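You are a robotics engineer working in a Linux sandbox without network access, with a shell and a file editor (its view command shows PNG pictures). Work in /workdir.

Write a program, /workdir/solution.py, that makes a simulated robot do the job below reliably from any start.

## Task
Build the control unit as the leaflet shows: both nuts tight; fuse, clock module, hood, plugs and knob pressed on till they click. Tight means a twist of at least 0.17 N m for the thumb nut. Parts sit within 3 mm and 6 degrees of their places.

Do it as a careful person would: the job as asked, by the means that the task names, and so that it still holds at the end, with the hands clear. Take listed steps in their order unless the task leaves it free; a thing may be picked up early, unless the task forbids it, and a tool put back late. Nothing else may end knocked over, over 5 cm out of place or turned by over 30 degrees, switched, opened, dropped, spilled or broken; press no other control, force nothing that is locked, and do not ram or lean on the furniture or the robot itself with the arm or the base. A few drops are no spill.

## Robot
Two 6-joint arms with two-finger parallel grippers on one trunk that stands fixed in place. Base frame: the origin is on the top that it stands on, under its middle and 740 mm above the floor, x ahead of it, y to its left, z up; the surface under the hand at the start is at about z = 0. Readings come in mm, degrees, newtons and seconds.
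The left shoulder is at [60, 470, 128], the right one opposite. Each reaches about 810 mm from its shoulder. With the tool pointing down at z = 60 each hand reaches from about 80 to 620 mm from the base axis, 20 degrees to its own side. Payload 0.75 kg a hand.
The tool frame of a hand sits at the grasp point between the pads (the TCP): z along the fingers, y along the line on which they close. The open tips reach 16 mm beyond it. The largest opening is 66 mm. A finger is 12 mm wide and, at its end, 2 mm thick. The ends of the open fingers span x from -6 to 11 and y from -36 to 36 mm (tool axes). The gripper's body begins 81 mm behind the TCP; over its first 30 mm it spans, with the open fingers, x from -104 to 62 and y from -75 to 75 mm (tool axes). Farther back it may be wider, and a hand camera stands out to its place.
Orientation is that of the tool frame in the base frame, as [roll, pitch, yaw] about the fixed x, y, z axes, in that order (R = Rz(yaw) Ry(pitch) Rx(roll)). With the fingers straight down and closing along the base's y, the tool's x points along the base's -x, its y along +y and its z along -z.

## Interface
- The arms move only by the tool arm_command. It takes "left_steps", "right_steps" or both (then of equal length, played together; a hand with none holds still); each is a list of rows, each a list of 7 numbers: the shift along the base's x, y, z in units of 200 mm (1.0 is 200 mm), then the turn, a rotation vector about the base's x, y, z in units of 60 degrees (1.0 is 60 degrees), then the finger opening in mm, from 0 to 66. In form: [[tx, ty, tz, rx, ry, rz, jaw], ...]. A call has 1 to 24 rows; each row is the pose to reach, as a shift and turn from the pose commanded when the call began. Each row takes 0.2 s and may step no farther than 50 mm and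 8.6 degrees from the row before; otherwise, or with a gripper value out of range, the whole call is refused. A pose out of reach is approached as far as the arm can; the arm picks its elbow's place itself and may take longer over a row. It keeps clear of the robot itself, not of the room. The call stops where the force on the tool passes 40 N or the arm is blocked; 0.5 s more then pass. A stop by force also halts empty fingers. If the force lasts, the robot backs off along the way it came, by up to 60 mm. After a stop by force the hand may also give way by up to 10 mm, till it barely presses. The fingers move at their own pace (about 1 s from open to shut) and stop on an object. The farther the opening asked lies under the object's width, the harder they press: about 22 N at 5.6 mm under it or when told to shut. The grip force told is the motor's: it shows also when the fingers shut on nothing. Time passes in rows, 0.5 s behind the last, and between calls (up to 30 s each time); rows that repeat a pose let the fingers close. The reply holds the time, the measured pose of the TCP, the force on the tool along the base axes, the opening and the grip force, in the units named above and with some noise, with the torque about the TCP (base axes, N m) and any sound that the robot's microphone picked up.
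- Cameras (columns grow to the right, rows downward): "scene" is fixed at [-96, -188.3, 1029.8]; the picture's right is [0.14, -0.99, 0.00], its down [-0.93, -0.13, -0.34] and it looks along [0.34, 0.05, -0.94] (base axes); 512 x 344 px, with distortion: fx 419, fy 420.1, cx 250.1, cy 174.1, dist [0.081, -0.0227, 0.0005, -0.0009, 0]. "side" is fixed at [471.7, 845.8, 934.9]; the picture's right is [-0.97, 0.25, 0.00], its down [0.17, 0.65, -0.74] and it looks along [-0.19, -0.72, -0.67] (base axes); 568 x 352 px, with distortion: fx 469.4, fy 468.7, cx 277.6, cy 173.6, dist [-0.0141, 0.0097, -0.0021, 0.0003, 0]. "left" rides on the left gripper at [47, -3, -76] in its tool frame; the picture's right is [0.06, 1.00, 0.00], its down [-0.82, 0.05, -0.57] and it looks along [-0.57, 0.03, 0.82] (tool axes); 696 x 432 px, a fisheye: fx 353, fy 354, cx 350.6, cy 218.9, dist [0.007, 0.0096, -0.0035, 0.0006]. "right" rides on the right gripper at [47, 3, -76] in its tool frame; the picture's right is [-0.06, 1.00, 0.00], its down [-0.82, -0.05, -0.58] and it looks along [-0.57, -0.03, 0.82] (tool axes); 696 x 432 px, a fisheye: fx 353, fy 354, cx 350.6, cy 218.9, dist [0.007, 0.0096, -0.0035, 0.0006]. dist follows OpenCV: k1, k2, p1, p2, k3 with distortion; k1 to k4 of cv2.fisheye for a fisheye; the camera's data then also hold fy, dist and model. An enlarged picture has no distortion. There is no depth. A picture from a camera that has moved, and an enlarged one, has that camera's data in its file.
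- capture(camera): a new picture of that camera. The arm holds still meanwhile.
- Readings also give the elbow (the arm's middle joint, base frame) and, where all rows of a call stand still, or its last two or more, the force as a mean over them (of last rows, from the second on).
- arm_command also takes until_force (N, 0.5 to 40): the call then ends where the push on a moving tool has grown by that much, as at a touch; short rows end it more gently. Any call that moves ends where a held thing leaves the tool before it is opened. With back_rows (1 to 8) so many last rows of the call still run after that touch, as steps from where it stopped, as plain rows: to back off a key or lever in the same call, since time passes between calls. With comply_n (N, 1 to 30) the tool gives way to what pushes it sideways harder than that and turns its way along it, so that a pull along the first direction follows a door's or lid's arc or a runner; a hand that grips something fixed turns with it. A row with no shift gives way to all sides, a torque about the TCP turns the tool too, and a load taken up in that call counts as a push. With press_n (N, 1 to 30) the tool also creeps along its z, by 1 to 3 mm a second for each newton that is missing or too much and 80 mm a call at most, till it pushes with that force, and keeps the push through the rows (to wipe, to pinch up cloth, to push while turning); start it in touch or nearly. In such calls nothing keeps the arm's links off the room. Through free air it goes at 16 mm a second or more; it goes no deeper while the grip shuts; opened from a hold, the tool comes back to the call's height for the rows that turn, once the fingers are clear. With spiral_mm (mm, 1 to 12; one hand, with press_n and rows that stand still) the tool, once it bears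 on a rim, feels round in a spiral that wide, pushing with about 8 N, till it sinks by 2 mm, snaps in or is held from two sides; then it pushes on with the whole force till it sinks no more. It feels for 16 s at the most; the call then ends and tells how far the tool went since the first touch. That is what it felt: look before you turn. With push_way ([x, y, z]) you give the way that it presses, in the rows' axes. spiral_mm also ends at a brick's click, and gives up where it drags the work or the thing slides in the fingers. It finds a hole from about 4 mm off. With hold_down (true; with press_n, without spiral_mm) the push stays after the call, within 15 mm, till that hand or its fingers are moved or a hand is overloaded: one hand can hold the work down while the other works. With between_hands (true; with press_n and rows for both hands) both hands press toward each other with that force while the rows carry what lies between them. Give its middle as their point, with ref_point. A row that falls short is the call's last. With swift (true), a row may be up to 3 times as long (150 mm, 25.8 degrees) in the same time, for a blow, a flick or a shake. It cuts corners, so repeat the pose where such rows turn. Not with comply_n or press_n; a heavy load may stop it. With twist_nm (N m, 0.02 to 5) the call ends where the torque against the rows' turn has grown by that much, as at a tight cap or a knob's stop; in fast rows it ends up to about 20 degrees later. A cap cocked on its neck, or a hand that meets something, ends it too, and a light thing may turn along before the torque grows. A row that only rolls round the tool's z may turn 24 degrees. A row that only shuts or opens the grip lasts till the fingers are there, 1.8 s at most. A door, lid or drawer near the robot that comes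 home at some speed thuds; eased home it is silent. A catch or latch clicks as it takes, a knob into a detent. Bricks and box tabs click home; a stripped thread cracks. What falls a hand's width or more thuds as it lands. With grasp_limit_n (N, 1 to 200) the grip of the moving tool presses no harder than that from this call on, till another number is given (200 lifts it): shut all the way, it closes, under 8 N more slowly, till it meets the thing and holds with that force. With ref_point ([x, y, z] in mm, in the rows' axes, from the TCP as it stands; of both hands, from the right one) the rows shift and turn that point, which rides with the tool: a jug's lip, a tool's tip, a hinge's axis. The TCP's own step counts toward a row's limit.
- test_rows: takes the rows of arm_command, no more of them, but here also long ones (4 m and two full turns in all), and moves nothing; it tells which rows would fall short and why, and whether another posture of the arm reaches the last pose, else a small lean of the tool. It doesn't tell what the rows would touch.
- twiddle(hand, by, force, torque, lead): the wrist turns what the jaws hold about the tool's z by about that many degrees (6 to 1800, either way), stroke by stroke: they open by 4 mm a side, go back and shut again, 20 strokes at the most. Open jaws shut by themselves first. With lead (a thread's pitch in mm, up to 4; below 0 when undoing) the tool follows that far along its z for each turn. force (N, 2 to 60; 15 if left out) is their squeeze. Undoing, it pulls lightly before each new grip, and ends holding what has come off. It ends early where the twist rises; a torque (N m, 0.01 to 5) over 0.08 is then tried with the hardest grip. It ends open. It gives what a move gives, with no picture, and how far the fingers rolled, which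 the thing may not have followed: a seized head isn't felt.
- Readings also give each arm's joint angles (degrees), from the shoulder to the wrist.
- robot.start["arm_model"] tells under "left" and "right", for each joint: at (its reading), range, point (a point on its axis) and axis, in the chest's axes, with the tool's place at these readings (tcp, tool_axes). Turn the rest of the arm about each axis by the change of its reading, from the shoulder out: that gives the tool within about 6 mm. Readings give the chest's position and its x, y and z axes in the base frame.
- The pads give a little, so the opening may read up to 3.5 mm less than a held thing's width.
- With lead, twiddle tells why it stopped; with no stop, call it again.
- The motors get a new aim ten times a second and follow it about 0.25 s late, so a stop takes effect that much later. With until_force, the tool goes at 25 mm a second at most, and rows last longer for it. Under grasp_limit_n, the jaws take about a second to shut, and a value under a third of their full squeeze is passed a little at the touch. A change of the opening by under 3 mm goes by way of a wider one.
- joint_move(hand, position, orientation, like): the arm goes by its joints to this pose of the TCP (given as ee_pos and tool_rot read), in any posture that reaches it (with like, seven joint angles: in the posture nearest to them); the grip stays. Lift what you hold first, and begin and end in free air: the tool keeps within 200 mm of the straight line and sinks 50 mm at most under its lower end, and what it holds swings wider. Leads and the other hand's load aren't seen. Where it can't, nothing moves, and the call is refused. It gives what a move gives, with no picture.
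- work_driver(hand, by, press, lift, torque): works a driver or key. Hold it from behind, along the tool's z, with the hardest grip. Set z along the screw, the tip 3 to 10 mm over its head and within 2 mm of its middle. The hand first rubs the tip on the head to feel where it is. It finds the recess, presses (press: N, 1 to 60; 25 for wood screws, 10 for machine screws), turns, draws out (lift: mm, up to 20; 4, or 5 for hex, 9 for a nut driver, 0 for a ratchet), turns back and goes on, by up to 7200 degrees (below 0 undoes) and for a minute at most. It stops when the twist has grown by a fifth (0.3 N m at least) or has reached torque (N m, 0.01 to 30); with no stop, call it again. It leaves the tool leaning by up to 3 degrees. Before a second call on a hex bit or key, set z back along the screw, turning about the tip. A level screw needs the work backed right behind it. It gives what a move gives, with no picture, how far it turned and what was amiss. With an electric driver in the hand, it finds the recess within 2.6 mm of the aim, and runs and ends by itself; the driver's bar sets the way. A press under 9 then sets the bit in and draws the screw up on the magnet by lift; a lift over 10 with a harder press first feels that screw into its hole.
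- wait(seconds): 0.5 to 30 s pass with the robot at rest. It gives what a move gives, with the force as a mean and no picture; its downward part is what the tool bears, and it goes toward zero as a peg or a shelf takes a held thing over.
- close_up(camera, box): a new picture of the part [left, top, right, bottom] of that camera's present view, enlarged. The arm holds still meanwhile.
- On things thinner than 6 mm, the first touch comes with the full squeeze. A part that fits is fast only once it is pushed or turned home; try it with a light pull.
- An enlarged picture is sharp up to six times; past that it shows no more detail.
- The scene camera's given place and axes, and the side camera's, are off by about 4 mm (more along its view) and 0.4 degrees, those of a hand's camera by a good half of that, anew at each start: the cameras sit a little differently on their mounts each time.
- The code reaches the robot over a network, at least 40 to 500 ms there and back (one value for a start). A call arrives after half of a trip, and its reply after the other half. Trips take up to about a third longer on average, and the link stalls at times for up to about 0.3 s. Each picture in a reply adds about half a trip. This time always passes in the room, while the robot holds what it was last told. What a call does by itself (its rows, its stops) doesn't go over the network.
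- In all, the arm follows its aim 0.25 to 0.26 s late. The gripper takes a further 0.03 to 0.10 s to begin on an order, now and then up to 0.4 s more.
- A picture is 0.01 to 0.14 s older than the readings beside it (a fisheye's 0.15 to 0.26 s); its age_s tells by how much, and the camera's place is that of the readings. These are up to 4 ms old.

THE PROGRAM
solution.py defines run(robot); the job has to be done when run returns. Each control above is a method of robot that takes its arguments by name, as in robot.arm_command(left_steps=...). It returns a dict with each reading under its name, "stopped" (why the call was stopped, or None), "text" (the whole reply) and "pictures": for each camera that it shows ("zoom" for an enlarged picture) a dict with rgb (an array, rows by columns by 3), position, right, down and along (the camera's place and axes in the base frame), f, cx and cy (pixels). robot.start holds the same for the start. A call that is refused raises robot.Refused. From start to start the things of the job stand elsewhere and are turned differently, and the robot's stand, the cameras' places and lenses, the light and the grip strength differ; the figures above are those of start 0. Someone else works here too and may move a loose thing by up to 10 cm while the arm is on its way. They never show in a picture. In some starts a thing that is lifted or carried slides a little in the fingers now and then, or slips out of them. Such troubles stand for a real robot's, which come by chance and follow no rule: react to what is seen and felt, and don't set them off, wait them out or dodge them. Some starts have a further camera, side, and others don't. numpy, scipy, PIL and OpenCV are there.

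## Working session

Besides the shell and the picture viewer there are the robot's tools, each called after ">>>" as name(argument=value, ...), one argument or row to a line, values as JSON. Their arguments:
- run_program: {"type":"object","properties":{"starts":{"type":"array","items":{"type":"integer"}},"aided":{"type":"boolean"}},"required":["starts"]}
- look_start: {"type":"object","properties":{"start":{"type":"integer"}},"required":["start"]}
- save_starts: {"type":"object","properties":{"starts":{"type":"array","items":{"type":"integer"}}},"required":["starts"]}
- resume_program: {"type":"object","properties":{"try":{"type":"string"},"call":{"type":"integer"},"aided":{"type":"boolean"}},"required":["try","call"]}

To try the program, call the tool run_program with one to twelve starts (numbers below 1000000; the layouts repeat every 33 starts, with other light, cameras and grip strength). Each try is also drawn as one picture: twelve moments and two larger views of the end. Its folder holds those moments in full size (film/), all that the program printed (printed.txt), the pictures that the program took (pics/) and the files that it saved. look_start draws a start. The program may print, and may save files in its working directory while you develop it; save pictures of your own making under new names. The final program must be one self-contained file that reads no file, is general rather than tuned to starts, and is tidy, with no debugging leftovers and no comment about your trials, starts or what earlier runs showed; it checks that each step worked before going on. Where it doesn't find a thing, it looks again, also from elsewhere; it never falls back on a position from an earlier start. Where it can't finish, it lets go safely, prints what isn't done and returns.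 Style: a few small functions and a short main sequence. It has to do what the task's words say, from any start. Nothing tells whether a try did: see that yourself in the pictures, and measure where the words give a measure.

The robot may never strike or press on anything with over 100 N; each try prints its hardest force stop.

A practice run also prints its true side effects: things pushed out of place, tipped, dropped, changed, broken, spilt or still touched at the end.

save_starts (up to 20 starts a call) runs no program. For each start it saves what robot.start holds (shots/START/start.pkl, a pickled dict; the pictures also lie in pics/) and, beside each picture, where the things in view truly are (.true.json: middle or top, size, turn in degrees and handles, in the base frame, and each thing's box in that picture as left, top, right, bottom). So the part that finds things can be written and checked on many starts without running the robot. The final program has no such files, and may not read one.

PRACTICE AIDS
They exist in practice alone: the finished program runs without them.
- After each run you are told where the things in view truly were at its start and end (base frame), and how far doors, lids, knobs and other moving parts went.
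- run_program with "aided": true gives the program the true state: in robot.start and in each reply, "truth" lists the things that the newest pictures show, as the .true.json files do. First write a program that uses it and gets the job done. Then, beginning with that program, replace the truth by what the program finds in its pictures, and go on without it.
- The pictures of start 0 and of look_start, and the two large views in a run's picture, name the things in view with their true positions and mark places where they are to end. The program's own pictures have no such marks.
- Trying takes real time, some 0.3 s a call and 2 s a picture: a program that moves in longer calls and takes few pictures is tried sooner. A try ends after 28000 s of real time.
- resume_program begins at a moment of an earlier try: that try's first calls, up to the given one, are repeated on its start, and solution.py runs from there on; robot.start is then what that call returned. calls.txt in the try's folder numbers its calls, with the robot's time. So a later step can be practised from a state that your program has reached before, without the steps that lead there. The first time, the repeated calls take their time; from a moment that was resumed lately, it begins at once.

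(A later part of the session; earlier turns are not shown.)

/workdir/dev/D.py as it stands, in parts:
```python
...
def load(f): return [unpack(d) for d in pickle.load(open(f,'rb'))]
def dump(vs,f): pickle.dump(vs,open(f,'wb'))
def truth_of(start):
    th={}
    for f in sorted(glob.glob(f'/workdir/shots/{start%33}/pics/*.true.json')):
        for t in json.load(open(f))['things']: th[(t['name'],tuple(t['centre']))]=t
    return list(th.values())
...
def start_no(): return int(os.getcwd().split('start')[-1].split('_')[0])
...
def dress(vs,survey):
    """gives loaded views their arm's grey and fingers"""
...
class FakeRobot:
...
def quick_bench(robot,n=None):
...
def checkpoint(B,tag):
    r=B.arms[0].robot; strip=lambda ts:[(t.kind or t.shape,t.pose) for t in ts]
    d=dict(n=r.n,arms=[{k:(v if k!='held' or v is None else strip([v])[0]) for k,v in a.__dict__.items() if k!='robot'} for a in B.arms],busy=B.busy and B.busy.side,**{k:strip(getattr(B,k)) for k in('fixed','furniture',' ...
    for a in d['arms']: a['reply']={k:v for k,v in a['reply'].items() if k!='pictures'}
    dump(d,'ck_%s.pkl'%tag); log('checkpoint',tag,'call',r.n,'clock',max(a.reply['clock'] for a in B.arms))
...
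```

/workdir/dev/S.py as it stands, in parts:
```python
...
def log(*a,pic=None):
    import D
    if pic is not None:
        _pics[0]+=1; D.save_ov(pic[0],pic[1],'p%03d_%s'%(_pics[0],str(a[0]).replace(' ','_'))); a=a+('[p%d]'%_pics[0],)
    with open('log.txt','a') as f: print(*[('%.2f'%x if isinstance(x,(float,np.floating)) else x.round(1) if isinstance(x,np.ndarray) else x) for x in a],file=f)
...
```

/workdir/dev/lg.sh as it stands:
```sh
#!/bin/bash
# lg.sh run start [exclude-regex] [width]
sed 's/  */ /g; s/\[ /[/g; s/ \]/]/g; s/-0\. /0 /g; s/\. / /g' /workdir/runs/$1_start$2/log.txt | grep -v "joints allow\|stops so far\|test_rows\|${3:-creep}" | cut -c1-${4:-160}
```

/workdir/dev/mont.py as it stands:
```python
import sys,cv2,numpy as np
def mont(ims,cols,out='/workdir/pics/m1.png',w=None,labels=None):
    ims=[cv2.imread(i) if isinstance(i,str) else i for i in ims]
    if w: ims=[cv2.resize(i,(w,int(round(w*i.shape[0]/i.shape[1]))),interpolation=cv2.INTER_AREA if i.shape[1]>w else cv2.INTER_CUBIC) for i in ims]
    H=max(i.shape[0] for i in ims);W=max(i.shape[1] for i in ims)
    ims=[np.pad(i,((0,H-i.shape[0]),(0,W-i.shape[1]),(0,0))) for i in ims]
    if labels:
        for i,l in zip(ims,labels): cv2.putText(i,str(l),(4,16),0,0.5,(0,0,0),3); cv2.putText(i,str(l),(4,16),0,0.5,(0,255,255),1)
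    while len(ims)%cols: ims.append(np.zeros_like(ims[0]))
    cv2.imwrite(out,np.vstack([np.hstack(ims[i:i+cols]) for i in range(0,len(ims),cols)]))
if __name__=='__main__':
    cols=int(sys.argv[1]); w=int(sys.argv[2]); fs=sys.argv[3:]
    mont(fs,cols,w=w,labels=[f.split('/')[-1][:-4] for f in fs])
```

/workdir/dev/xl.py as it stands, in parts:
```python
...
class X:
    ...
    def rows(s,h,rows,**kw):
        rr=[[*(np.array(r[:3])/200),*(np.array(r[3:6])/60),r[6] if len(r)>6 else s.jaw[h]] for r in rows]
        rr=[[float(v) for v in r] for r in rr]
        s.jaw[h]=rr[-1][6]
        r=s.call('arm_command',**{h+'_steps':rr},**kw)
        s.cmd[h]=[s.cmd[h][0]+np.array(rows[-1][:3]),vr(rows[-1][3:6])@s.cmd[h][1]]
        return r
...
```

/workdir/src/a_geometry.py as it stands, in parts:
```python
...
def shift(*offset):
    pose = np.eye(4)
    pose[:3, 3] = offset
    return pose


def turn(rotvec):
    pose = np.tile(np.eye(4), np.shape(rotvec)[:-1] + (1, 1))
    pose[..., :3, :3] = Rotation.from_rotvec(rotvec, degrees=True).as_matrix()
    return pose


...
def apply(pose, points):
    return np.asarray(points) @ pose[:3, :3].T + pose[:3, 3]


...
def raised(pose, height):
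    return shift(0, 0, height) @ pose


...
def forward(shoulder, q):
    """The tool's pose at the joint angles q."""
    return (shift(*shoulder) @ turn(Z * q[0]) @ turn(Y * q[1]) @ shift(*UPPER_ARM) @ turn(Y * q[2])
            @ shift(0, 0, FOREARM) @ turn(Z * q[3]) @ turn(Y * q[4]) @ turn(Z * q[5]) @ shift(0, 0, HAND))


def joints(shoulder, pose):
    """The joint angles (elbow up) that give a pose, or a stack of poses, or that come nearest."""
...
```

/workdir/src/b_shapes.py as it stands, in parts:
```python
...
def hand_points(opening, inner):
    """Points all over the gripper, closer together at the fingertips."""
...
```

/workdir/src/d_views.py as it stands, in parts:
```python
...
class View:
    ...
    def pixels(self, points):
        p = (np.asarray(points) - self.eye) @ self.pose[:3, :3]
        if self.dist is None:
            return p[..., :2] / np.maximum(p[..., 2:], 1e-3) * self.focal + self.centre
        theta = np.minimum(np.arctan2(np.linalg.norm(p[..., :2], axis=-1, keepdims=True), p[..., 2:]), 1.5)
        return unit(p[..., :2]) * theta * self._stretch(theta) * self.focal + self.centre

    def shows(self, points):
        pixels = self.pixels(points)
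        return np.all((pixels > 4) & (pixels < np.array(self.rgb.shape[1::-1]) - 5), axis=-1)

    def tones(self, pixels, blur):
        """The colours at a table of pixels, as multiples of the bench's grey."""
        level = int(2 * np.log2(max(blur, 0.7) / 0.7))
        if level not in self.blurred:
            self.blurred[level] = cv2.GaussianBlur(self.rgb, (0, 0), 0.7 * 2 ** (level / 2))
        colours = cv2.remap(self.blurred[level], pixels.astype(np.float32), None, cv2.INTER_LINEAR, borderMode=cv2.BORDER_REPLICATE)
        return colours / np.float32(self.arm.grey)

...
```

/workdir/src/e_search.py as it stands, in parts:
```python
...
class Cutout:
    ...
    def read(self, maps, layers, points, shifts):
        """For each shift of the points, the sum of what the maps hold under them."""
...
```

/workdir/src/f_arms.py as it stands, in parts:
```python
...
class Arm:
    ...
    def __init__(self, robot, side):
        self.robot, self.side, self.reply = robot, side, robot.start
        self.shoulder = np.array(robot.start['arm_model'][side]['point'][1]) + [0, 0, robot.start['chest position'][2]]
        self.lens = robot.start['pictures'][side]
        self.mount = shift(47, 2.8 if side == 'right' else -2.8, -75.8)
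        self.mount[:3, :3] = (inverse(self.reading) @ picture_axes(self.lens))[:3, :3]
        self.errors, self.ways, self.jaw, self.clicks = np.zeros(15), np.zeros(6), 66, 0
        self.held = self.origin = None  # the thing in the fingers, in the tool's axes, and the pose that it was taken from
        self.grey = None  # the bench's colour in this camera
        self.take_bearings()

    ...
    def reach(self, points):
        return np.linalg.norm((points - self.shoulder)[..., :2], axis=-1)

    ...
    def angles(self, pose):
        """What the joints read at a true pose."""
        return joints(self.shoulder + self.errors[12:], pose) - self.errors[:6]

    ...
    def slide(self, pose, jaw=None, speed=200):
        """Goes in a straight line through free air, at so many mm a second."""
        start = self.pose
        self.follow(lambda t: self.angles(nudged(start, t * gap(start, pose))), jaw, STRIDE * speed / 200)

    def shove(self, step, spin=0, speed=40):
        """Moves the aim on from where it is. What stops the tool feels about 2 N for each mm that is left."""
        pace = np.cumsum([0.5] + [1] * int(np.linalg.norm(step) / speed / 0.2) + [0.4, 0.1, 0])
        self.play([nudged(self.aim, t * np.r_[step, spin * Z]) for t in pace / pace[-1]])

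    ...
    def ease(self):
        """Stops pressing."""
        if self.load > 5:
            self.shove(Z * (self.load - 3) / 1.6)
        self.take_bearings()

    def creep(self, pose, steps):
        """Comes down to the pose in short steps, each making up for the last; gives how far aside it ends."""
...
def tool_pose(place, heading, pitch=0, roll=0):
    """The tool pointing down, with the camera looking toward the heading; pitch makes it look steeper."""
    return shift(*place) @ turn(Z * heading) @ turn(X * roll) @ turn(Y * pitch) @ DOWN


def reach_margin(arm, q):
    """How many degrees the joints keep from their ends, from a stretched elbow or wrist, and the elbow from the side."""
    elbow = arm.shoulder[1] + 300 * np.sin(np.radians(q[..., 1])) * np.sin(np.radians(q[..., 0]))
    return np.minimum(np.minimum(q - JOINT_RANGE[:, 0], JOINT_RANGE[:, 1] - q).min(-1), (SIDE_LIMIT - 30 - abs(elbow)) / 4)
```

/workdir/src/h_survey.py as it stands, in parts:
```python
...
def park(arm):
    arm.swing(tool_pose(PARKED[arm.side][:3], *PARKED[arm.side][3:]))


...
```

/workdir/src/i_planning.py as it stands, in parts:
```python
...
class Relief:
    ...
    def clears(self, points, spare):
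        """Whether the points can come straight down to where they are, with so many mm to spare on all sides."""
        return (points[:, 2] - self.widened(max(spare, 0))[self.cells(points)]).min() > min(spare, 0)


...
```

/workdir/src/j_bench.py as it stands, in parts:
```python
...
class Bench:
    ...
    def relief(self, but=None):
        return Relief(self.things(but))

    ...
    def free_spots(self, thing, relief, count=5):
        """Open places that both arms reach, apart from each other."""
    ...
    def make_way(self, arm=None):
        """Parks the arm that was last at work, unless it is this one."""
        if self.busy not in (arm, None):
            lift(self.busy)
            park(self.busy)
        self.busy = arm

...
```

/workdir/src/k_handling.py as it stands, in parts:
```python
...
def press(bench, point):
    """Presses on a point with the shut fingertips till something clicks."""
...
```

```bash
cd /workdir; sed -n '120,126p' runs/023_start11/calls.txt | cut -c1-400; dev/lg.sh 023 11 "creep" | sed -n '18,75p'
```

```text
120 250.9 s arm_command
121 254.3 s arm_command
122 259.0 s arm_command
123 259.4 s close_up
124 261.2 s arm_command
125 265.3 s arm_command
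126 265.7 s close_up
placed [-0.1 0.2 0.5 0.1 0.1 0.2] 0.68 0.63 [p7]
checkpoint 1 call 97 clock 202.30
examine left [0.1 0 0.5 -0.3 1 1.] tilt 90.79 0.80 0.80 o 0.83 [0 0 -0.3] [p8]
hover [-0.1 0 0 0 0 -0.1] 0.90 tilt 0.01 [0 13.7 18.4] [p9]
shut [-0.2 0.7 -0.3 -0.2 0.2 0.] 18.00 18.70
 bear 3.12 [0.9, -0.7, 5.9]
down [-0.5 0.1 1.6 0 0.1 -0.3]
examine right [-1 -1.1 1.1 -4 -0.6 -0.5] tilt 87.52 0.59 0.62 o 0.80 [0 0 -1.2] [p10]
hover [-1.4 1.6 0 0 0 0.2] 0.87 tilt 55.00 [0 14 21.7] [p11]
 bear 0.76 [-1.0, -3.7, 5.8]
shut [-0.7 0.3 0.9 0.8 0.1 -0.] 17.90 18.70
in hand [0.6 0 0.4 -0.2 10.4 0.4] 0.84 17.90 [p12]
track [0 0.7 -0.4 0.2 0 -0.] 0.68 [p13]
guide [0.1 0.1 0 0 0 0.2] 0.71
 close in 1.34 [0.4 1.1 1.1 0.5 -0.2 -0.2]
 close in 0.52 [0.6 -0.3 -0.1 0.2 0.3 -0.1]
 bear 3.37 [0.0, 0.0, 7.0]
 bear 3.19 [-1.0, -2.0, 12.0]
 bear 3.12 [-1.6, 1.0, 15.7]
in hand [-0.1 0 0.5 -0.2 -0.3 0.3] 0.86 17.90 [p14]
probe [1.4 3.7 5.3 1 -0.2 0.] [1.9 1.6] [-1.6, 1.0, 15.7]
in hand [-0.1 0 0.2 -0.1 -0.2 0.2] 0.87 17.90 [p15]
track [-0.3 0.1 0.2 0 0 -0.1] 0.65 [p16]
guide [0 0 0 0 0 0.1] 0.65
 close in 1.00 [-0.6 -0.9 -0.1 0.5 0.2 0.5]
 close in 0.71 [-0.6 -0.4 -0.4 0.3 0 -0.1]
 bear 2.38 [0.3, 1.7, 6.4]
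 bear 2.30 [-0.9, 0.3, 9.9]
 bear 2.32 [-0.5, 0.2, 12.1]
 bear 2.34 [-0.5, -0.3, 15.1]
in hand [0.1 0 0.1 0 -0.4 -0.3] 0.83 17.90 [p17]
probe [1.7 4.3 5 1.3 -0.6 0.5] [2.2 1.9] [-0.5, -0.3, 15.1]
 bear 10.48 [-1.5, -0.6, 18.3]
 bear 4.74 [0.3, 3.1, 14.9]
 bear 4.35 [-1.5, 1.1, 21.8]
 bear 3.67 [-2.0, -1.7, 26.8]
home -2.33 [-2.0, -1.7, 26.8]
track [-0.5 -2.9 0.4 -0.2 -0.1 0.3] 0.75 [p18]
placed [-1 2.6 3.6 -2.1 0.7 1.3] 0.54 0.30 [p19]
TROUBLE fuse: the fuse is not home
survey tray:0.40 foam:0.54 rack:0.51 hood:0.61 logi:0.55 disp:0.53 oran:0.67 nut:0.66 spac:0.59 spac:0.59 cloc:0.58 spac:0.56 spac:0.56 gree:0.53 nut:0.48 knob:
track [0.1 0.2 -0.5 0.1 -0.2 -0.1] 0.67 [p20]
placed [-1.9 7.8 1 7.9 1.6 -1.6] 0.60 0.37 [p21]
strays 0.18 0.26 0.17 0.22 0.20 0.10 0.22 0.26 0.19 0.28 0.19 0.30
examine right [7.6 8.3 -6.7 72.9 -41.8 53.1] tilt 61.63 0.13 0.22 o 0.37 [0 0 3.7] [p22]
TROUBLE fuse: the fuse is not where it was
survey tray:0.44 foam:0.51 rack:0.47 hood:0.61 logi:0.52 disp:0.56 oran:0.67 nut:0.65 spac:0.59 cloc:0.58 spac:0.57 spac:0.56 spac:0.54 gree:0.53 knob:0.51 nut:
track [0.5 0.1 -0.5 0.1 -0.2 -0.1] 0.67 [p23]
placed [-2.2 6.3 0.8 5.5 2 -2.1] 0.58 0.38 [p24]
strays 0.26 0.23 0.15 0.24 0.17 0.12 0.20 0.27 0.20 0.28 0.26 0.32
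examine right [-0.2 -0.3 -3.2 7.8 32.9 0.3] tilt 82.90 0.14 0.45 o 0.60 [0 0 1.9] [p25]
hover [-0.5 0.9 0 0 0 -0.6] 0.52 tilt 20.00 [0 13.3 -5.8] [p26]
TROUBLE fuse: the fuse is not where it was
```

```bash
cd /workdir; cat > solution.py <<'E'
import sys; sys.path[:0]=['/workdir/dev']
from D import *
import S
def run(robot):
    B=quick_bench(robot); rows=[]
    th=[t for t in B.loose if t.kind=='fuse'][0]; rel=B.relief()
    spot=B.free_spots(th,rel)[0]; print(spot)
    for a in B.arms: park(a)
    arm=B.arms[start_no()%2]
    for h in range(0,360,45):
        T=tool_pose(spot,h,0)@turn(Y*40)@shift(-3.4,0,-17)
        P=apply(T,hand_points(0,0)); T=raised(T,-P[:,2].min())
        print(h,reach_margin(arm,arm.angles(T)),rel.clears(apply(raised(T,2),hand_points(0,0)),3))
        if reach_margin(arm,arm.angles(T))<6 or not rel.clears(apply(raised(T,2),hand_points(0,0)),3): continue
        B.go(arm,raised(T,20),0); arm.creep(raised(T,3),2)
        seq=[]
        for i in range(9):
            seq.append((arm.aim,arm.reading,arm.read('contact_force'),arm.read('torque'),arm.read('joint angles')))
            if arm.load>20: break
            arm.shove(-3*Z,speed=15)
        rows.append(seq); arm.ease(); arm.slide(raised(arm.pose,20),speed=50)
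    dump((arm.shoulder,rows),'press.pkl')
    B.make_way()
E
python3 - <<'E'
import sys; sys.path[:0]=['/workdir/dev']
from D import *
for n in (0,1,2,3):
    B=quick_bench(FakeRobot(n),n); th=[t for t in B.loose if t.kind=='fuse'][0]; rel=B.relief(); spot=B.free_spots(th,rel)[0]; arm=B.arms[n%2]
    out=[]
    for h in range(0,360,45):
        T=tool_pose(spot,h,0)@turn(Y*40)@shift(-3.4,0,-17)
        P=apply(T,hand_points(0,0)); T=raised(T,-P[:,2].min())
        out.append((h,int(reach_margin(arm,arm.angles(T))),bool(rel.clears(apply(raised(T,2),hand_points(0,0)),3))))
    print(n,spot,out)
E
```

```text
0 [160.  40.   0.] [(0, 30, True), (45, 34, True), (90, -2, True), (135, 13, True), (180, 39, False), (225, 23, False), (270, 9, False), (315, 14, False)]
1 [200. -40.   0.] [(0, 26, True), (45, 10, True), (90, 7, False), (135, 23, False), (180, 40, False), (225, 8, False), (270, 0, False), (315, 38, True)]
2 [110. -50.   0.] [(0, 19, True), (45, 31, False), (90, -8, False), (135, 21, False), (180, 24, False), (225, 0, False), (270, -1, True), (315, 0, True)]
3 [120.  50.   0.] [(0, 17, False), (45, -1, True), (90, -2, True), (135, -1, False), (180, 23, False), (225, 21, False), (270, -6, False), (315, 33, True)]
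```

>>> run_program(
  starts=[0,1],
)

```text
start 0: the program ran to its end; ended at 83 s after 42 calls; force stops 0; side effects: none; picture: runs/025_start0/film.png
truly, at the start (base frame, mm): control unit base middle [224.0, -34.0, 36.0], turned 3.0 degrees; supply board middle [337.0, -263.0, 22.0], turned -90.0 degrees; logic board middle [169.0, -340.0, 8.0], turned -81.0 degrees; display board middle [193.0, -207.0, 25.0], turned -19.0 degrees; spacer middle [237.0, 242.0, 11.0], turned 113.0 degrees; spacer middle [323.0, 112.0, 25.0], turned 119.0 degrees; spacer middle [345.0, -30.0, 11.0], turned 7.0 degrees; spacer middle [192.0, 136.0, 11.0], turned 160.0 degrees; thumb nut middle [429.0, 74.0, 21.0], turned 60.0 degrees; thumb nut middle [387.0, -128.0, 7.0], turned 1.0 degrees; blade fuse middle [346.0, -143.0, 3.0], turned 115.0 degrees; clock module middle [91.0, 56.0, 9.0], turned -56.0 degrees; terminal plug middle [436.0, -121.0, 13.0], turned -95.0 degrees; terminal plug middle [352.0, 224.0, 13.0], turned 160.0 degrees; control knob middle [210.0, -126.0, 8.0], turned -96.0 degrees; control unit hood middle [359.0, -429.0, 38.0], turned 33.0 degrees
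truly, at the end (base frame, mm): control unit base middle [224.0, -34.0, 36.0], turned 3.0 degrees; supply board middle [337.0, -263.0, 22.0], turned -90.0 degrees; logic board middle [169.0, -340.0, 8.0], turned -81.0 degrees; display board middle [193.0, -207.0, 25.0], turned -19.0 degrees; spacer middle [237.0, 242.0, 11.0], turned 113.0 degrees; spacer middle [323.0, 112.0, 25.0], turned 119.0 degrees; spacer middle [345.0, -30.0, 11.0], turned 7.0 degrees; spacer middle [192.0, 136.0, 11.0], turned 160.0 degrees; thumb nut middle [429.0, 74.0, 21.0], turned 60.0 degrees; thumb nut middle [387.0, -128.0, 7.0], turned 1.0 degrees; blade fuse middle [346.0, -143.0, 3.0], turned 115.0 degrees; clock module middle [91.0, 56.0, 9.0], turned -56.0 degrees; terminal plug middle [436.0, -121.0, 13.0], turned -95.0 degrees; terminal plug middle [352.0, 224.0, 13.0], turned 160.0 degrees; control knob middle [210.0, -126.0, 8.0], turned -96.0 degrees; control unit hood middle [359.0, -429.0, 38.0], turned 33.0 degrees
[160.  40.   0.]
0 30.22707380589896 True
45 34.1558861413912 True
90 -2.784217252591862 True
135 13.206074342109542 True
180 39.66388438368255 False
225 23.35668112259173 False
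270 9.306142085798697 False
315 14.918294601102197 False

start 1: the program ran to its end; ended at 78 s after 42 calls; force stops 0; side effects: none; picture: runs/025_start1/film.png
truly, at the start (base frame, mm): control unit base middle [113.0, -42.0, 36.0], turned 98.0 degrees; supply board middle [158.0, -283.0, 9.0], turned -105.0 degrees; logic board middle [420.0, -290.0, 21.0], turned 72.0 degrees; display board middle [247.0, -293.0, 29.0], turned -94.0 degrees; spacer middle [353.0, -139.0, 11.0], turned 176.0 degrees; spacer middle [318.0, -195.0, 11.0], turned -123.0 degrees; spacer middle [418.0, 179.0, 11.0], turned 150.0 degrees; spacer middle [307.0, -212.0, 7.0], turned 174.0 degrees; thumb nut middle [234.0, -102.0, 7.0], turned -156.0 degrees; thumb nut middle [219.0, 91.0, 21.0], turned 101.0 degrees; blade fuse middle [318.0, 172.0, 3.0], turned -27.0 degrees; clock module middle [544.0, 195.0, 9.0], turned 65.0 degrees; terminal plug middle [119.0, 105.0, 13.0], turned -74.0 degrees; terminal plug middle [350.0, -94.0, 13.0], turned 16.0 degrees; control knob middle [457.0, -103.0, 8.0], turned 71.0 degrees; control unit hood middle [309.0, -532.0, 38.0], turned 114.0 degrees
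truly, at the end (base frame, mm): control unit base middle [113.0, -42.0, 36.0], turned 98.0 degrees; supply board middle [158.0, -283.0, 9.0], turned -105.0 degrees; logic board middle [420.0, -290.0, 21.0], turned 72.0 degrees; display board middle [247.0, -293.0, 29.0], turned -94.0 degrees; spacer middle [353.0, -139.0, 11.0], turned 176.0 degrees; spacer middle [318.0, -195.0, 11.0], turned -123.0 degrees; spacer middle [418.0, 179.0, 11.0], turned 150.0 degrees; spacer middle [307.0, -212.0, 7.0], turned 174.0 degrees; thumb nut middle [237.0, -194.0, 7.0], turned -179.0 degrees; thumb nut middle [219.0, 91.0, 21.0], turned 101.0 degrees; blade fuse middle [318.0, 172.0, 3.0], turned -27.0 degrees; clock module middle [544.0, 195.0, 9.0], turned 65.0 degrees; terminal plug middle [119.0, 105.0, 13.0], turned -74.0 degrees; terminal plug middle [350.0, -94.0, 13.0], turned 16.0 degrees; control knob middle [457.0, -103.0, 8.0], turned 71.0 degrees; control unit hood middle [309.0, -532.0, 38.0], turned 114.0 degrees
[200. -40.   0.]
0 26.89212237680487 True
45 10.5237879531173 True
90 7.117226855134305 False
135 23.40734765609499 False
180 40.31231730603445 False
225 8.773262141324999 False
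270 0.9591115362392646 False
315 38.193233992988205 True
```

```bash
cd /workdir; cat > dev/t_press.py <<'E'
import sys; sys.path[:0]=['/workdir/dev']
from D import *
from scipy.optimize import least_squares
data=[]
for run,s in (('024',0),('024',2),('025',0),('025',1)):
    sh,seqs=pickle.load(open(f'/workdir/runs/{run}_start{s}/press.pkl','rb'))
    for seq in seqs:
        seq=[x for x in seq if x[2][2]>5]
        if len(seq)<2: continue
        (a0,r0,f0,t0,j0),(a,r,f,t,j)=seq[0],seq[-1]
        q=joints(sh,r); tip=shift(3.4,0,15.5); J=np.array([gap(r@tip,forward(sh,q+0.01*d)@tip)*100 for d in np.eye(6)])
        dq=(q-joints(sh,a))-(joints(sh,r0)-joints(sh,a0)); F=np.array(f)-f0
        print(run,s,'z',r[:3,2].round(1),'aim',gap(a0,a)[2].round(0),'got',gap(r0@tip,r@tip).round(1),'F',F.round(1),'dq',dq.round(2),'tau',(J[:,:3]@F*57.3).round(0))
        data.append((J,dq,F))
def res(p):
    K=np.exp(p); out=[]
    for J,dq,F in data:
        A=np.vstack([J[:,:3]*57.3/K[:,None]/0.15,np.eye(3)/2.5]); b=np.r_[dq/0.15,F/2.5]
        out.append(A@np.linalg.lstsq(A,b,rcond=None)[0]-b)
    return np.r_[np.concatenate(out),(p-p0)/2]
p0=np.log([1000,5300,5000,250,800,230.]); r=least_squares(res,p0); print(np.exp(r.x),np.sqrt(np.mean(r.fun**2)))
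E
python3 dev/t_press.py | sed 's/  */ /g'
```

```text
024 0 z [-0. -0. -1.] aim -15.0 got [ 0.2 0.1 0.2 0.3 -0.1 -0. ] F [-0.7 -6.4 16.1] dq [-0.02 -1.47 -0.38 -0.03 1.53 0.03] tau [ -293. -7486. -2407. -42. 1485. -23.]
024 0 z [-0. -0. -1.] aim -15.0 got [-0.2 0.1 -0.3 0.4 -0.1 -0. ] F [-2.1 -8.5 14.2] dq [ 0.03 -1.55 -0.12 -0.03 1.23 0.07] tau [ 208. -6197. -1127. 117. 1997. -14.]
024 2 z [-0. -0. -1.] aim -9.0 got [ 0.1 0. 0. 0. -0. -0.1] F [-0.4 -3.6 15.4] dq [-0.01 -0.98 -0.41 -0.02 1.39 0.13] tau [ -9. -5985. -2424. 64. 818. -13.]
024 2 z [-0. 0. -1.] aim -9.0 got [ 0. -0. 0. 0.3 -0.1 -0. ] F [ -2.7 -10.6 12. ] dq [ 0.02 -1.19 -0.07 -0.08 0.9 0.09] tau [ 610. -3656. 1150. 252. 2324. -31.]
025 0 z [-0.6 0. -0.8] aim -12.0 got [-0. 0.1 -0.1 -0.4 0.7 -0.1] F [ 2. 4.7 14.1] dq [ 0.25 -1.11 -0.15 -0.48 1.45 -0.08] tau [ 1310. -5501. -1525. -514. 1928. 18.]
025 0 z [-0.5 -0.4 -0.8] aim -9.0 got [-0.1 -0.4 0.3 -0.8 0.3 -0.1] F [-0.6 8.1 14.1] dq [ 0.26 -1.19 0.17 -0.25 0.86 0.05] tau [ 521. -4926. -623. -291. 1709. 21.]
025 0 z [ 0.5 -0.5 -0.7] aim -9.0 got [ 0.5 -3. 0.1 -1.1 -0.4 0. ] F [-1.7 8.5 12.4] dq [-0.13 -1.07 -0.08 0.19 0.45 -0.03] tau [ 75. -4353. -271. 77. 1182. -16.]
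025 1 z [-0.6 -0. -0.8] aim -12.0 got [-0.1 -0. 0.1 0.5 0.7 0.1] F [-1.4 -6.3 13.5] dq [-0.26 -1.09 -0.11 0.62 1.37 0.02] tau [ -272. -5124. -689. 657. 2444. -20.]
025 1 z [-0.4 -0.5 -0.8] aim -15.0 got [ 0. 0. -0. 0.3 0.2 0.2] F [ 5.3 9. 14.5] dq [-0.02 -1.4 -0.19 0.19 1.43 -0. ] tau [-1043. -7853. -4695. 488. 132. 7.]
025 1 z [-0.5 0.5 -0.8] aim -12.0 got [-0.1 0. -0. 0.8 0.4 0.1] F [-1.4 -9.3 14.1] dq [-0.31 -1.44 0.06 0.03 1.29 0.33] tau [ -679. -4995. -341. 193. 1923. -25.]
[ 6755.34 4504.6 11605.46 844.72 1204.89 1512.17] 0.7720782181541741
```

```bash
cd /workdir; for s in 1 3 4 7 8 10; do grep " bear" runs/023_start$s/log.txt | tr -d '[],' | awk '$2>8{printf "%s ", $5} END{print ""}'; done; grep -h "home\|probe" runs/023_start{1,7}/log.txt | sed 's/  */ /g' | cut -c1-110
```

```text
1.7 1.4 2.3 2.4 2.7 13.3 17.0 22.0 26.4 8.8 11.3 2.7 3.0 11.0 
1.9 2.5 1.6 16.7 19.8 21.5 7.2 12.8 16.6 2.8 2.5 1.1 2.1 3.3 2.2 1.8 1.7 2.0 9.8 11.8 10.8 10.8 13.5 15.6 
1.8 2.2 2.0 2.7 2.6 2.1 2.4 7.7 10.9 2.0 2.4 9.9 11.0 
1.6 3.1 1.5 22.8 7.8 8.1 16.5 20.4 25.5 2.1 3.8 2.9 2.8 2.1 3.7 1.6 2.6 2.3 9.2 12.5 9.7 
1.7 2.0 1.7 0.7 0.6 3.5 2.3 1.5 1.9 2.6 10.4 10.9 
1.0 0.9 2.1 2.4 2.1 2.7 2.3 3.0 1.8 1.5 0.8 6.6 10.4 8.3 9.7 9.2 
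probe [ 0.1 -0.1 50. 0.1 0.2 -0.1] [7.1 6.8] [0.9, 0.6, 2.5]
home 0.87 [1.3, 0.6, 3.5]
home 0.47 [2.7, -0.4, 16.2]
probe [-0.1 -1.4 53.2 0.9 0.3 -0.7] [2.1 2.2] [0.5, -8.5, 9.0]
home 53.27 [0.5, -8.5, 9.0]
probe [-0.3 1.1 54.6 -0.4 -0.9 -0.2] [0.8 0.7] [1.6, 5.0, 10.4]
probe [ 0.6 -0. 49.6 0.2 -0.2 -1.2] [5.8 5.8] [0.0, 0.9, 2.2]
home 0.96 [-0.3, 4.4, 8.4]
probe [-0.2 0.2 28.2 0.1 -0.4 -0.2] [5.2 5.1] [-0.1, 2.0, 2.0]
home 1.25 [-0.1, 2.1, 10.4]
probe [ 0.3 0.9 3. -0.1 0.5 -0.5] [3.8 3.8] [-2.8, -5.5, 7.4]
home 2.27 [1.6, -5.2, 26.4]
probe [-0.4 -0.1 26.2 0. 0.6 0.4] [5.6 5.5] [-0.8, 1.8, 2.6]
home 0.62 [-1.3, 0.0, 4.5]
probe [-0.5 0.5 25.6 0.9 -0. -0.4] [6.3 6.2] [-0.6, 1.2, 3.1]
home -0.03 [0.3, 1.6, 2.5]
probe [-0.3 0.5 5.6 0.2 0.1 -0.2] [4.4 4. ] [0.3, 1.5, 2.1]
home 0.55 [-0.1, 2.2, 2.5]
probe [ 0.6 0.3 5.4 0.3 -0.2 -0. ] [2.8 2.8] [-0.4, 0.4, 10.4]
home 5.41 [-0.4, 0.4, 10.4]
probe [-0.7 -0.1 5. 0.2 0.1 0.3] [3.2 3.2] [-1.1, -0.4, 10.5]
home 5.02 [-1.1, -0.4, 10.5]
home 0.45 [-1.5, -2.2, 16.2]
probe [-1.7 0.3 5.6 -0. 2.5 0.2] [4.7 4.7] [0.0, 0.7, 6.7]
home 0.32 [0.2, -2.5, 17.5]
probe [ 1. 0.8 5.3 0.9 -2.4 -0.4] [4.9 5.1] [-0.5, -0.4, 9.6]
home 0.37 [-0.3, -0.7, 16.2]
probe [ 0.6 0.3 4.7 0.3 0.5 -0.2] [5.4 5.3] [-0.8, 1.0, 3.0]
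home -0.78 [-2.4, -2.5, 16.1]
probe [ 0.3 0.1 53.1 0.2 0. 0. ] [4.1 3.8] [0.0, 1.4, 2.4]
home -0.55 [0.7, 1.3, 1.8]
probe [ 1.5 1.2 5.9 0.4 -2.4 0.6] [1.2 1.1] [-2.6, -3.8, 13.9]
probe [ 1.8 1.1 3.7 0.8 -1.4 0.5] [3.4 3.2] [-3.2, -5.8, 16.2]
home 3.34 [-4.9, -11.5, 22.8]
probe [ 0.4 -0.4 50.2 -0.3 -0.4 -0.4] [5.3 5.2] [0.2, 0.7, 2.6]
home 0.57 [-1.9, 0.5, 6.9]
probe [ 0.7 0.2 49.9 -0.7 0.1 0.1] [5.4 5.5] [1.2, -2.6, 2.1]
home -0.05 [-0.2, -2.5, 5.7]
probe [-0.7 -0. 28.9 0.7 0.3 -0.2] [5.1 3.8] [1.4, 0.3, 2.4]
home 1.84 [0.7, 2.2, 9.6]
home 0.21 [-1.9, -1.1, 15.9]
probe [ 0.1 -0.7 28.3 -0.6 -0.2 -0.4] [3.6 3.5] [0.7, 0.7, 2.3]
home 1.02 [0.9, 1.1, 2.4]
probe [-0. -0.2 25.6 -1.1 -0.6 0.7] [6.2 6.1] [2.5, -3.3, 1.5]
home 0.71 [1.4, -0.8, 2.5]
probe [-0.3 0.1 4.5 -0.1 -0. -0.1] [5.2 5.4] [1.0, 0.0, 2.4]
home 0.31 [0.3, 1.3, 4.8]
probe [ 0. 0.4 4.8 -0.7 -0.7 -0.1] [3.5 3.4] [-1.1, 0.0, 11.2]
home 4.85 [-1.1, 0.0, 11.2]
probe [ 0.1 0.5 5.4 -0.4 0.1 -0. ] [2.9 2.8] [0.7, 0.1, 8.9]
home 5.39 [0.7, 0.1, 8.9]
home 0.36 [1.9, 1.0, 14.2]
probe [-1.8 0.1 5.8 0. 1.2 0.5] [4.6 4.5] [3.3, -10.5, 7.6]
home 0.54 [0.8, -4.0, 14.4]
probe [-0.8 -0.6 5.8 -1.1 -0.1 -0.5] [4.4 4.6] [1.7, -3.2, 10.8]
home 1.44 [1.2, -1.4, 14.4]
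probe [ 1.9 -3.2 10.7 -2.1 0.5 0.7] [-0.5 -0.9] [3.0, -1.0, 13.5]
probe [ 2. -4.2 10.8 -2.5 0.3 0.4] [-0.5 -1. ] [3.9, -3.2, 14.9]
probe [ 1. -3.6 10.8 -2.8 0.8 1. ] [-0.6 -1.1] [1.5, 0.6, 14.4]
probe [ 1.5 -4.1 10.6 -2.6 0.8 0.5] [-0.4 -0.8] [4.1, -2.4, 15.0]
probe [ 2.5 -4.4 11.1 -2.7 0.7 0.4] [-0.8 -1.3] [2.4, -1.6, 14.6]
probe [ 1.6 -2.6 12. -2.5 0.6 0.4] [-1.8 -2.2] [1.2, -1.3, 13.1]
probe [-0.4 -0.9 3.1 -1.5 0.3 -0.1] [7. 6.8] [1.8, -3.3, 1.3]
home -2.33 [0.5, 2.0, 14.8]
```

```bash
cd /workdir; cat > dev/t_wall.py <<'E'
import sys; sys.path[:0]=['/workdir/dev']
from D import *
from mont import mont
ims=[]
for s in range(20):
    p=FakeRobot(s).start['pictures']['scene']; R=np.c_[p['right'],p['down'],p['along']]
    G=np.stack(np.meshgrid(np.arange(700,-200,-3.),np.arange(-400,-850,-3.),[0.],indexing='ij'),-1)[:,:,0]
    uv=cv2.projectPoints(((G-p['position'])@R).reshape(-1,3),np.zeros(3),np.zeros(3),np.array([[p['f'],0,p['cx']],[0,p['fy'],p['cy']],[0,0,1.]]),np.array(p['dist']))[0].reshape(*G.shape[:2],2)
    im=cv2.remap(p['rgb'][...,::-1],uv.astype(np.float32),None,1).copy()
    for y in(-600,-700): im[::8,int((-400-y)/3)]=(0,255,255)
    cv2.putText(im,str(s),(2,14),0,0.5,(0,0,255))
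    ims.append(im)
cv2.imwrite('pics/m1.png',np.vstack([np.hstack(ims[:10]),np.hstack(ims[10:])]))
E
python3 dev/t_wall.py
```

```text
(no output)
```

View /workdir/pics/m1.png

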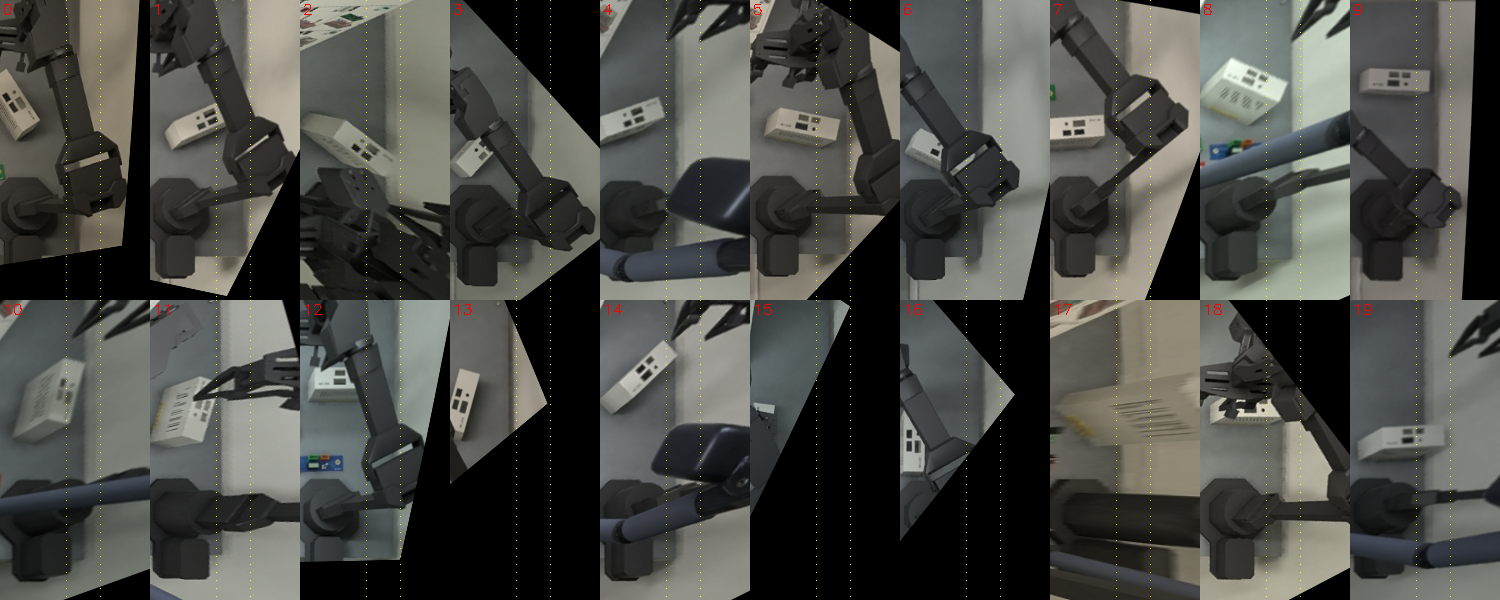

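```bash
cd /workdir; cat > dev/t_wall.py <<'E'
import sys; sys.path[:0]=['/workdir/dev']
from D import *
def bench_edge(views):
    """How far the bench reaches to the right; a wall stands just beyond."""
    grid = np.stack(np.meshgrid(np.arange(160, 560, 5), np.arange(-550, -760, -2), [0.0], indexing='ij'), -1)[:, :, 0]
    steps = []
    for view in views:
        shades = np.where(view.shows(grid), np.log(view.tones(view.pixels(grid), 1).mean(2) + 0.1), np.nan)
        steps.append(shades[:, 8:] - shades[:, :-8])
    steps=np.vstack(steps)
    prof=np.nanmedian(steps,axis=0)
    return grid[0,4:-4,1],prof,np.isfinite(steps).sum(0)
import warnings; warnings.simplefilter('ignore')
files=[(s,f'runs/023_start{s}/survey0.pkl') for s in (1,3,4,5,7,8,10,11,12)]+[(s,f'data/survey{s}.pkl') for s in (0,2,6,9,14,16,17)]
for s,f in files:
    sv=load(f); dress(sv,sv); y,p,n=bench_edge([v for v in sv if v.side=='right'])
    print(s,y[np.nanargmax(abs(p))],' '.join('%3d'%(100*a) for a in p[::4]),n[[0,40,-1]])
print('       ',' '.join('%3d'%-a for a in y[::4]))
E
python3 dev/t_wall.py
```

```text
1 -688.0  -1  -1  -1   0   0   0   0   0   0   0   0   0  -1  -4  -1   0  17  12   1   0   0   0   0   0   0 [509 420 244]
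3 -638.0  -1   0   0   0   0   0  -2  -5   0   9  30  17   3   1   0   0   0   0   0   0   0   0   0   0   0 [473 383 257]
4 -638.0  -1   0   0   0   0   0  -2  -5  -3   6  44  30   3   0   0   0   0   0   0   0   0   0   0   0   0 [535 485 288]
5 -686.0  -1  -1  -1  -1  -1  -1  -1   0   0   0   0  -1  -2  -5   0   4  22   6   2   0   0   0   0   0   0 [485 420 221]
7 -636.0  -1   0   0   0  -1  -1  -4  -4   1  26  23   3   1   0   0   0   0   0   0   0   0   0   0   0   0 [484 373 217]
8 -688.0   0   0   0   0   0   0   0   0   0   0   0   0  -1  -4  -3  16  27  18   7   1   0   0   0   0   0 [537 474 358]
10 -632.0   0   0   0   0   0  -1  -3  -4   5  19  22   6   1   0   0   0   0   0   0   0   0   0   0   0   0 [501 437 231]
11 -636.0   0   0   0   0   0   0  -3  -4   3  21  34  14   1   0   0   0   0   0   0   0   0   0   0   0   0 [522 454 258]
12 -688.0  -1  -1  -1  -1  -1  -1  -1  -1   0   0   0   0  -1  -4  -5   4  23  17   8   1   0   0   0   0   0 [529 480 267]
0 -638.0   0   0   0   0   0   0  -3  -5   0  11  35  14   1   0   0   0   0   0   0   0   0   0   0   0   0 [512 471 245]
2 -638.0   0   0   0   0   0   0  -2  -5  -2   8  42  26   3   0   0   0   0   0   0   0   0   0   0   0   0 [536 441 347]
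6 -642.0  -1   0   0   0   0   0  -2  -5  -2   2  27  19   3   0   0   0   0   0   0   0   0   0   0   0   0 [505 405 248]
9 -638.0   0   0   0   0   0   0  -2  -5  -2   0  28  19   2   0   0   0   0   0   0   0   0   0   0   0   0 [519 476 283]
14 -638.0  -1   0   0   0   0   0  -2  -5   0  10  27  15   4   1   0   0   0   0   0   0   0   0   0   0   0 [550 500 377]
16 -636.0   0   0   0   0   0   0  -3  -6   1  20  34  15   1   0   0   0   0   0   0   0   0   0   0   0   0 [546 493 364]
17 -638.0   0   0   0   0   0   0  -2  -5  -1   4  22  15   2   1   0   0   0   0   0   0   0   0   0   0   0 [523 438 293]
        558 566 574 582 590 598 606 614 622 630 638 646 654 662 670 678 686 694 702 710 718 726 734 742 750
```

```bash
cd /workdir; dev/lg.sh 023 5 "creep\|bear" | awk '/checkpoint 9/{f=1} f' | head -70
```

```text
checkpoint 9 call 550 clock 797.00
examine right [-0.5 -0.2 -1.4 0.4 0.4 123.] tilt 0.46 0.58 0.59 o 0.77 [0 0 1.2] [p74]
hover [0.6 0.5 0 0 0 -0.] 0.86 tilt 0.04 [-2.8 -2 20.5] [p75]
shut [-0.3 0.2 -0.2 0 0 0.3] 22.20 23.80
in hand [-0.6 0.2 0.1 0.1 -0.4 0.1] 0.84 22.20 [p76]
track [0.3 0.7 0.6 0 0 -0.3] 0.58 [p77]
guide [-0.2 0.2 0 -0.1 0 0.1] 0.50
 close in 0.41 [-0.1 -0.4 0.2 0 -0.4 0.2]
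in hand [-0.1 0 -0.1 0.6 -0.7 0.1] 0.76 22.20 [p78]
probe [0.2 0.7 4.6 -0.2 -1.1 0.2] [3.5 3.6] [6.7, 6.4, 7.5]
home 4.64 [6.7, 6.4, 7.5]
track [-0.4 0.5 -0.6 0 0 0.4] 0.73 [p79]
placed [-1 0.6 5.6 1.1 1.4 4.1] 0.68 0.63 [p80]
track [1.1 -0.3 -0.6 0.1 -0.2 -0.] 0.70 [p81]
nut 330 [-0.3 0.2 5.7 0 -0.2 -0.] 0.78 base:-172.0 nut:-150.0:7.0 nut:59.0:76.0 [p82]
 grip [-0.6 -0.3 0.3 0.6 -0.4 0.1] 22.80 [4.3, 4.0, 0.8] 0.070
 rolled 329.14 -0.51 [6.8, 7.6, 4.3] 0.080
track [-6.3 6.8 -0.1 0 0 -1.1] 0.18 0.17 0.25 0.18 0.20 0.16 0.21 0.22 0.16 [p83]
TROUBLE nut: the unit is not where it was
survey tray:0.40 foam:0.45 rack:0.52 hood:0.50 nut:0.56 gree:0.53 oran:0.44 knob:0.35 nut:0.19
track [0.3 0.6 0.3 0.3 -0.1 0.1] 0.69 [p84]
placed [-1.4 -1.1 5.2 -7.8 4.8 -1.3] 0.70 0.63 [p85]
examine right [-0.6 -0.4 -0.6 -0.6 1.9 -179.] tilt 1.30 0.50 0.51 o 0.88 [0 0 0.4] [p86]
hover [0.5 1.1 0 0 0 -0.] 0.84 tilt 11.99 [-2.6 -4.9 19.6] [p87]
shut [0.3 0.2 -2.3 1 0.1 0.1] 22.80 23.80
in hand [-1.4 0.2 0.3 0.4 -5.1 0.] 0.89 22.80 [p88]
track [-0.2 -0.7 0 0.2 0.2 -0.1] 0.64 [p89]
guide [-0.1 0 0 0 0 -0.1] 0.51
 close in 0.73 [0.3 -0.1 6.4 1.5 -0.9 -0.3]
 close in 1.15 [0 0.9 6.5 0.7 -0.8 -0.1]
 close in 1.26 [1.1 0.2 6.4 0.6 -0.1 -0.4]
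 close in 1.74 [0.3 1.4 6.4 1 -0.6 -0.1]
 close in 1.43 [0.6 0.9 6.4 0.8 -0.7 -0.3]
in hand [0.3 0 -0.5 0.1 -1.6 0.1] 0.86 22.80 [p90]
probe [0.8 1.1 17.3 -0.8 -0.6 -0.3] [-9.1 -9.1] [2.6, 1.4, 9.7]
in hand [0 0.1 0.7 0 1.6 0.1] 0.87 22.40 [p91]
track [-0.1 0.9 0.4 0 0.1 0.2] 0.64 [p92]
guide [-0.3 0.2 0 0 0 -0.1] 0.61
 close in 2.29 [0.4 1.9 7.2 0.9 -0.9 -0.3]
 close in 1.76 [0.9 1 7.2 1 -0.4 -0.4]
 close in 2.54 [1.9 0.7 7.3 1.2 -0.9 -0.2]
 close in 1.89 [1.3 1 7.1 0.9 -0.1 -0.1]
 close in 1.62 [1.2 0.6 7.2 1.2 -0.4 0.4]
in hand [0 -0.1 0.1 -0.2 -1.4 0.1] 0.84 22.40 [p93]
probe [1.2 0.8 17.4 -0.1 -0.6 0.2] [-9.1 -9.2] [2.6, 2.9, 9.6]
in hand [-0.2 0 0.2 -0.1 -0.8 0.1] 0.85 22.40 [p94]
track [0.9 0.2 -0.2 -0.1 0 0.4] 0.63 [p95]
guide [-0.1 0.2 0 0 0 -0.1] 0.57
 close in 2.26 [1 1.5 7.3 0.2 -0.7 -1.3]
 close in 0.89 [0.3 0.2 7.5 0.9 -1 -0.5]
 close in 2.28 [1 1.7 7 0.7 -0.2 -0.6]
 close in 2.01 [0.9 1.3 6.9 1 -0.7 0.2]
 close in 2.31 [0.8 1.6 7 1.3 -0.7 0.4]
in hand [0.1 0.1 -0.6 0.1 -0.7 0.2] 0.85 22.40 [p96]
probe [0.3 1.9 17.9 0.6 -0.6 0.2] [-9.5 -9.8] [1.4, 1.3, 12.1]
in hand [0.1 0 -0.1 -0.1 -0.5 0.2] 0.84 22.40 [p97]
track [0.2 0 -0.1 -0.1 0 0.3] 0.63 [p98]
guide [-0.3 0.4 0 0 0 -0.] 0.56
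 close in 2.20 [1.2 1.5 7.9 0.5 -0.6 -0.1]
 close in 1.60 [0.7 0.9 7.9 0.8 -0.8 -0.5]
 close in 2.01 [0.2 1.7 7.5 0.9 -0.1 -0.]
 close in 2.12 [1.1 1.2 7.6 0.9 -0.7 -0.8]
 close in 2.66 [1.5 1.7 7.5 0.6 -0.5 -0.5]
in hand [-0.1 0 -0.1 -0.1 -1.2 -0.] 0.85 22.40 [p99]
probe [1.7 0.9 17.9 -0.6 -0.7 -0.5] [-9.6 -9.7] [-0.2, -1.7, 15.3]
in hand [0 0.1 0 0.1 0.7 0.] 0.83 22.40 [p100]
track [0.5 1.1 0.2 0.1 0 0.3] 0.64 [p101]
guide [-0.2 0.2 0 0 0 -0.] 0.52
 close in 2.55 [1.5 1 7.7 1.6 -0.5 -1.2]
 close in 2.69 [1.4 2 7.5 0.9 -0.3 -0.1]
```

```bash
cd /workdir; python3 - <<'E'
import sys; sys.path[:0]=['/workdir/dev']
from D import *
for s in range(20):
    R=FakeRobot(s); arms=[Arm(R,x) for x in('left','right')]
    th=truth_of(s); b=[t for t in th if 'base' in t['name']]
    if not b: print(s,'-'); continue
    b=b[0]; T=shift(*b['centre'][:2],0)@turn(Z*b['yaw'])
    P=apply(T,[[*p,0] for p in POSTS]); r=np.array([a.reach(P) for a in arms])
    sm=[t for t in th if t['name'] in('spacer','thumb nut','blade fuse','clock module','terminal plug','control knob')]
    print(s,b['centre'][:2],b['yaw'],r.min(0).round(0),arms[0].shoulder.round(0),arms[1].shoulder.round(0),'small ymin',min(t['centre'][1] for t in sm),'maxreach',max(min(a.reach(np.array(t['centre'])) for a in arms) for t in sm).round(0))
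E
```

```text
0 [224.0, -34.0] 3.0 [448. 497.] [ 60. 470. 128.] [  60. -470.  128.] small ymin -143.0 maxreach 541.0
1 [113.0, -42.0] 98.0 [371. 453.] [ 60. 470. 128.] [  60. -470.  128.] small ymin -212.0 maxreach 557.0
2 [387.0, -97.0] 5.0 [456. 544.] [ 60. 470. 128.] [  60. -470.  128.] small ymin -61.0 maxreach 589.0
3 [260.0, -43.0] -88.0 [494. 419.] [ 60. 470. 128.] [  60. -470.  128.] small ymin -158.0 maxreach 604.0
4 [264.0, -51.0] -98.0 [508. 409.] [ 60. 470. 128.] [  60. -470.  128.] small ymin -171.0 maxreach 561.0
5 [364.0, -66.0] -172.0 [549. 462.] [ 60. 470. 128.] [  60. -470.  128.] small ymin -172.0 maxreach 581.0
6 [244.0, -42.0] -83.0 [485. 415.] [ 60. 470. 128.] [  60. -470.  128.] small ymin -156.0 maxreach 568.0
7 [292.0, -48.0] 90.0 [427. 510.] [ 60. 470. 128.] [  60. -470.  128.] small ymin -204.0 maxreach 565.0
8 [243.0, -109.0] -16.0 [401. 424.] [ 60. 470. 128.] [  60. -470.  128.] small ymin -178.0 maxreach 528.0
9 [262.0, -72.0] 152.0 [446. 449.] [ 60. 470. 128.] [  60. -470.  128.] small ymin -66.0 maxreach 572.0
10 [248.0, -37.0] -115.0 [501. 410.] [ 60. 470. 128.] [  60. -470.  128.] small ymin -174.0 maxreach 558.0
11 [244.0, -46.0] -94.0 [493. 405.] [ 60. 470. 128.] [  60. -470.  128.] small ymin -211.0 maxreach 563.0
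12 [248.0, -126.0] 128.0 [369. 418.] [ 60. 470. 128.] [  60. -470.  128.] small ymin -248.0 maxreach 555.0
13 [273.0, -9.0] -93.0 [471. 452.] [ 60. 470. 128.] [  60. -470.  128.] small ymin -120.0 maxreach 600.0
14 [169.0, -69.0] -174.0 [439. 394.] [ 60. 470. 128.] [  60. -470.  128.] small ymin -168.0 maxreach 517.0
15 [293.0, -107.0] -179.0 [466. 398.] [ 60. 470. 128.] [  60. -470.  128.] small ymin -118.0 maxreach 543.0
16 [272.0, -52.0] -95.0 [511. 413.] [ 60. 470. 128.] [  60. -470.  128.] small ymin -98.0 maxreach 590.0
17 [265.0, -50.0] -90.0 [503. 414.] [ 60. 470. 128.] [  60. -470.  128.] small ymin -164.0 maxreach 487.0
18 [156.0, -12.0] -156.0 [485. 432.] [ 60. 470. 128.] [  60. -470.  128.] small ymin -87.0 maxreach 613.0
19 [271.0, -55.0] 90.0 [410. 508.] [ 60. 470. 128.] [  60. -470.  128.] small ymin -126.0 maxreach 509.0
```

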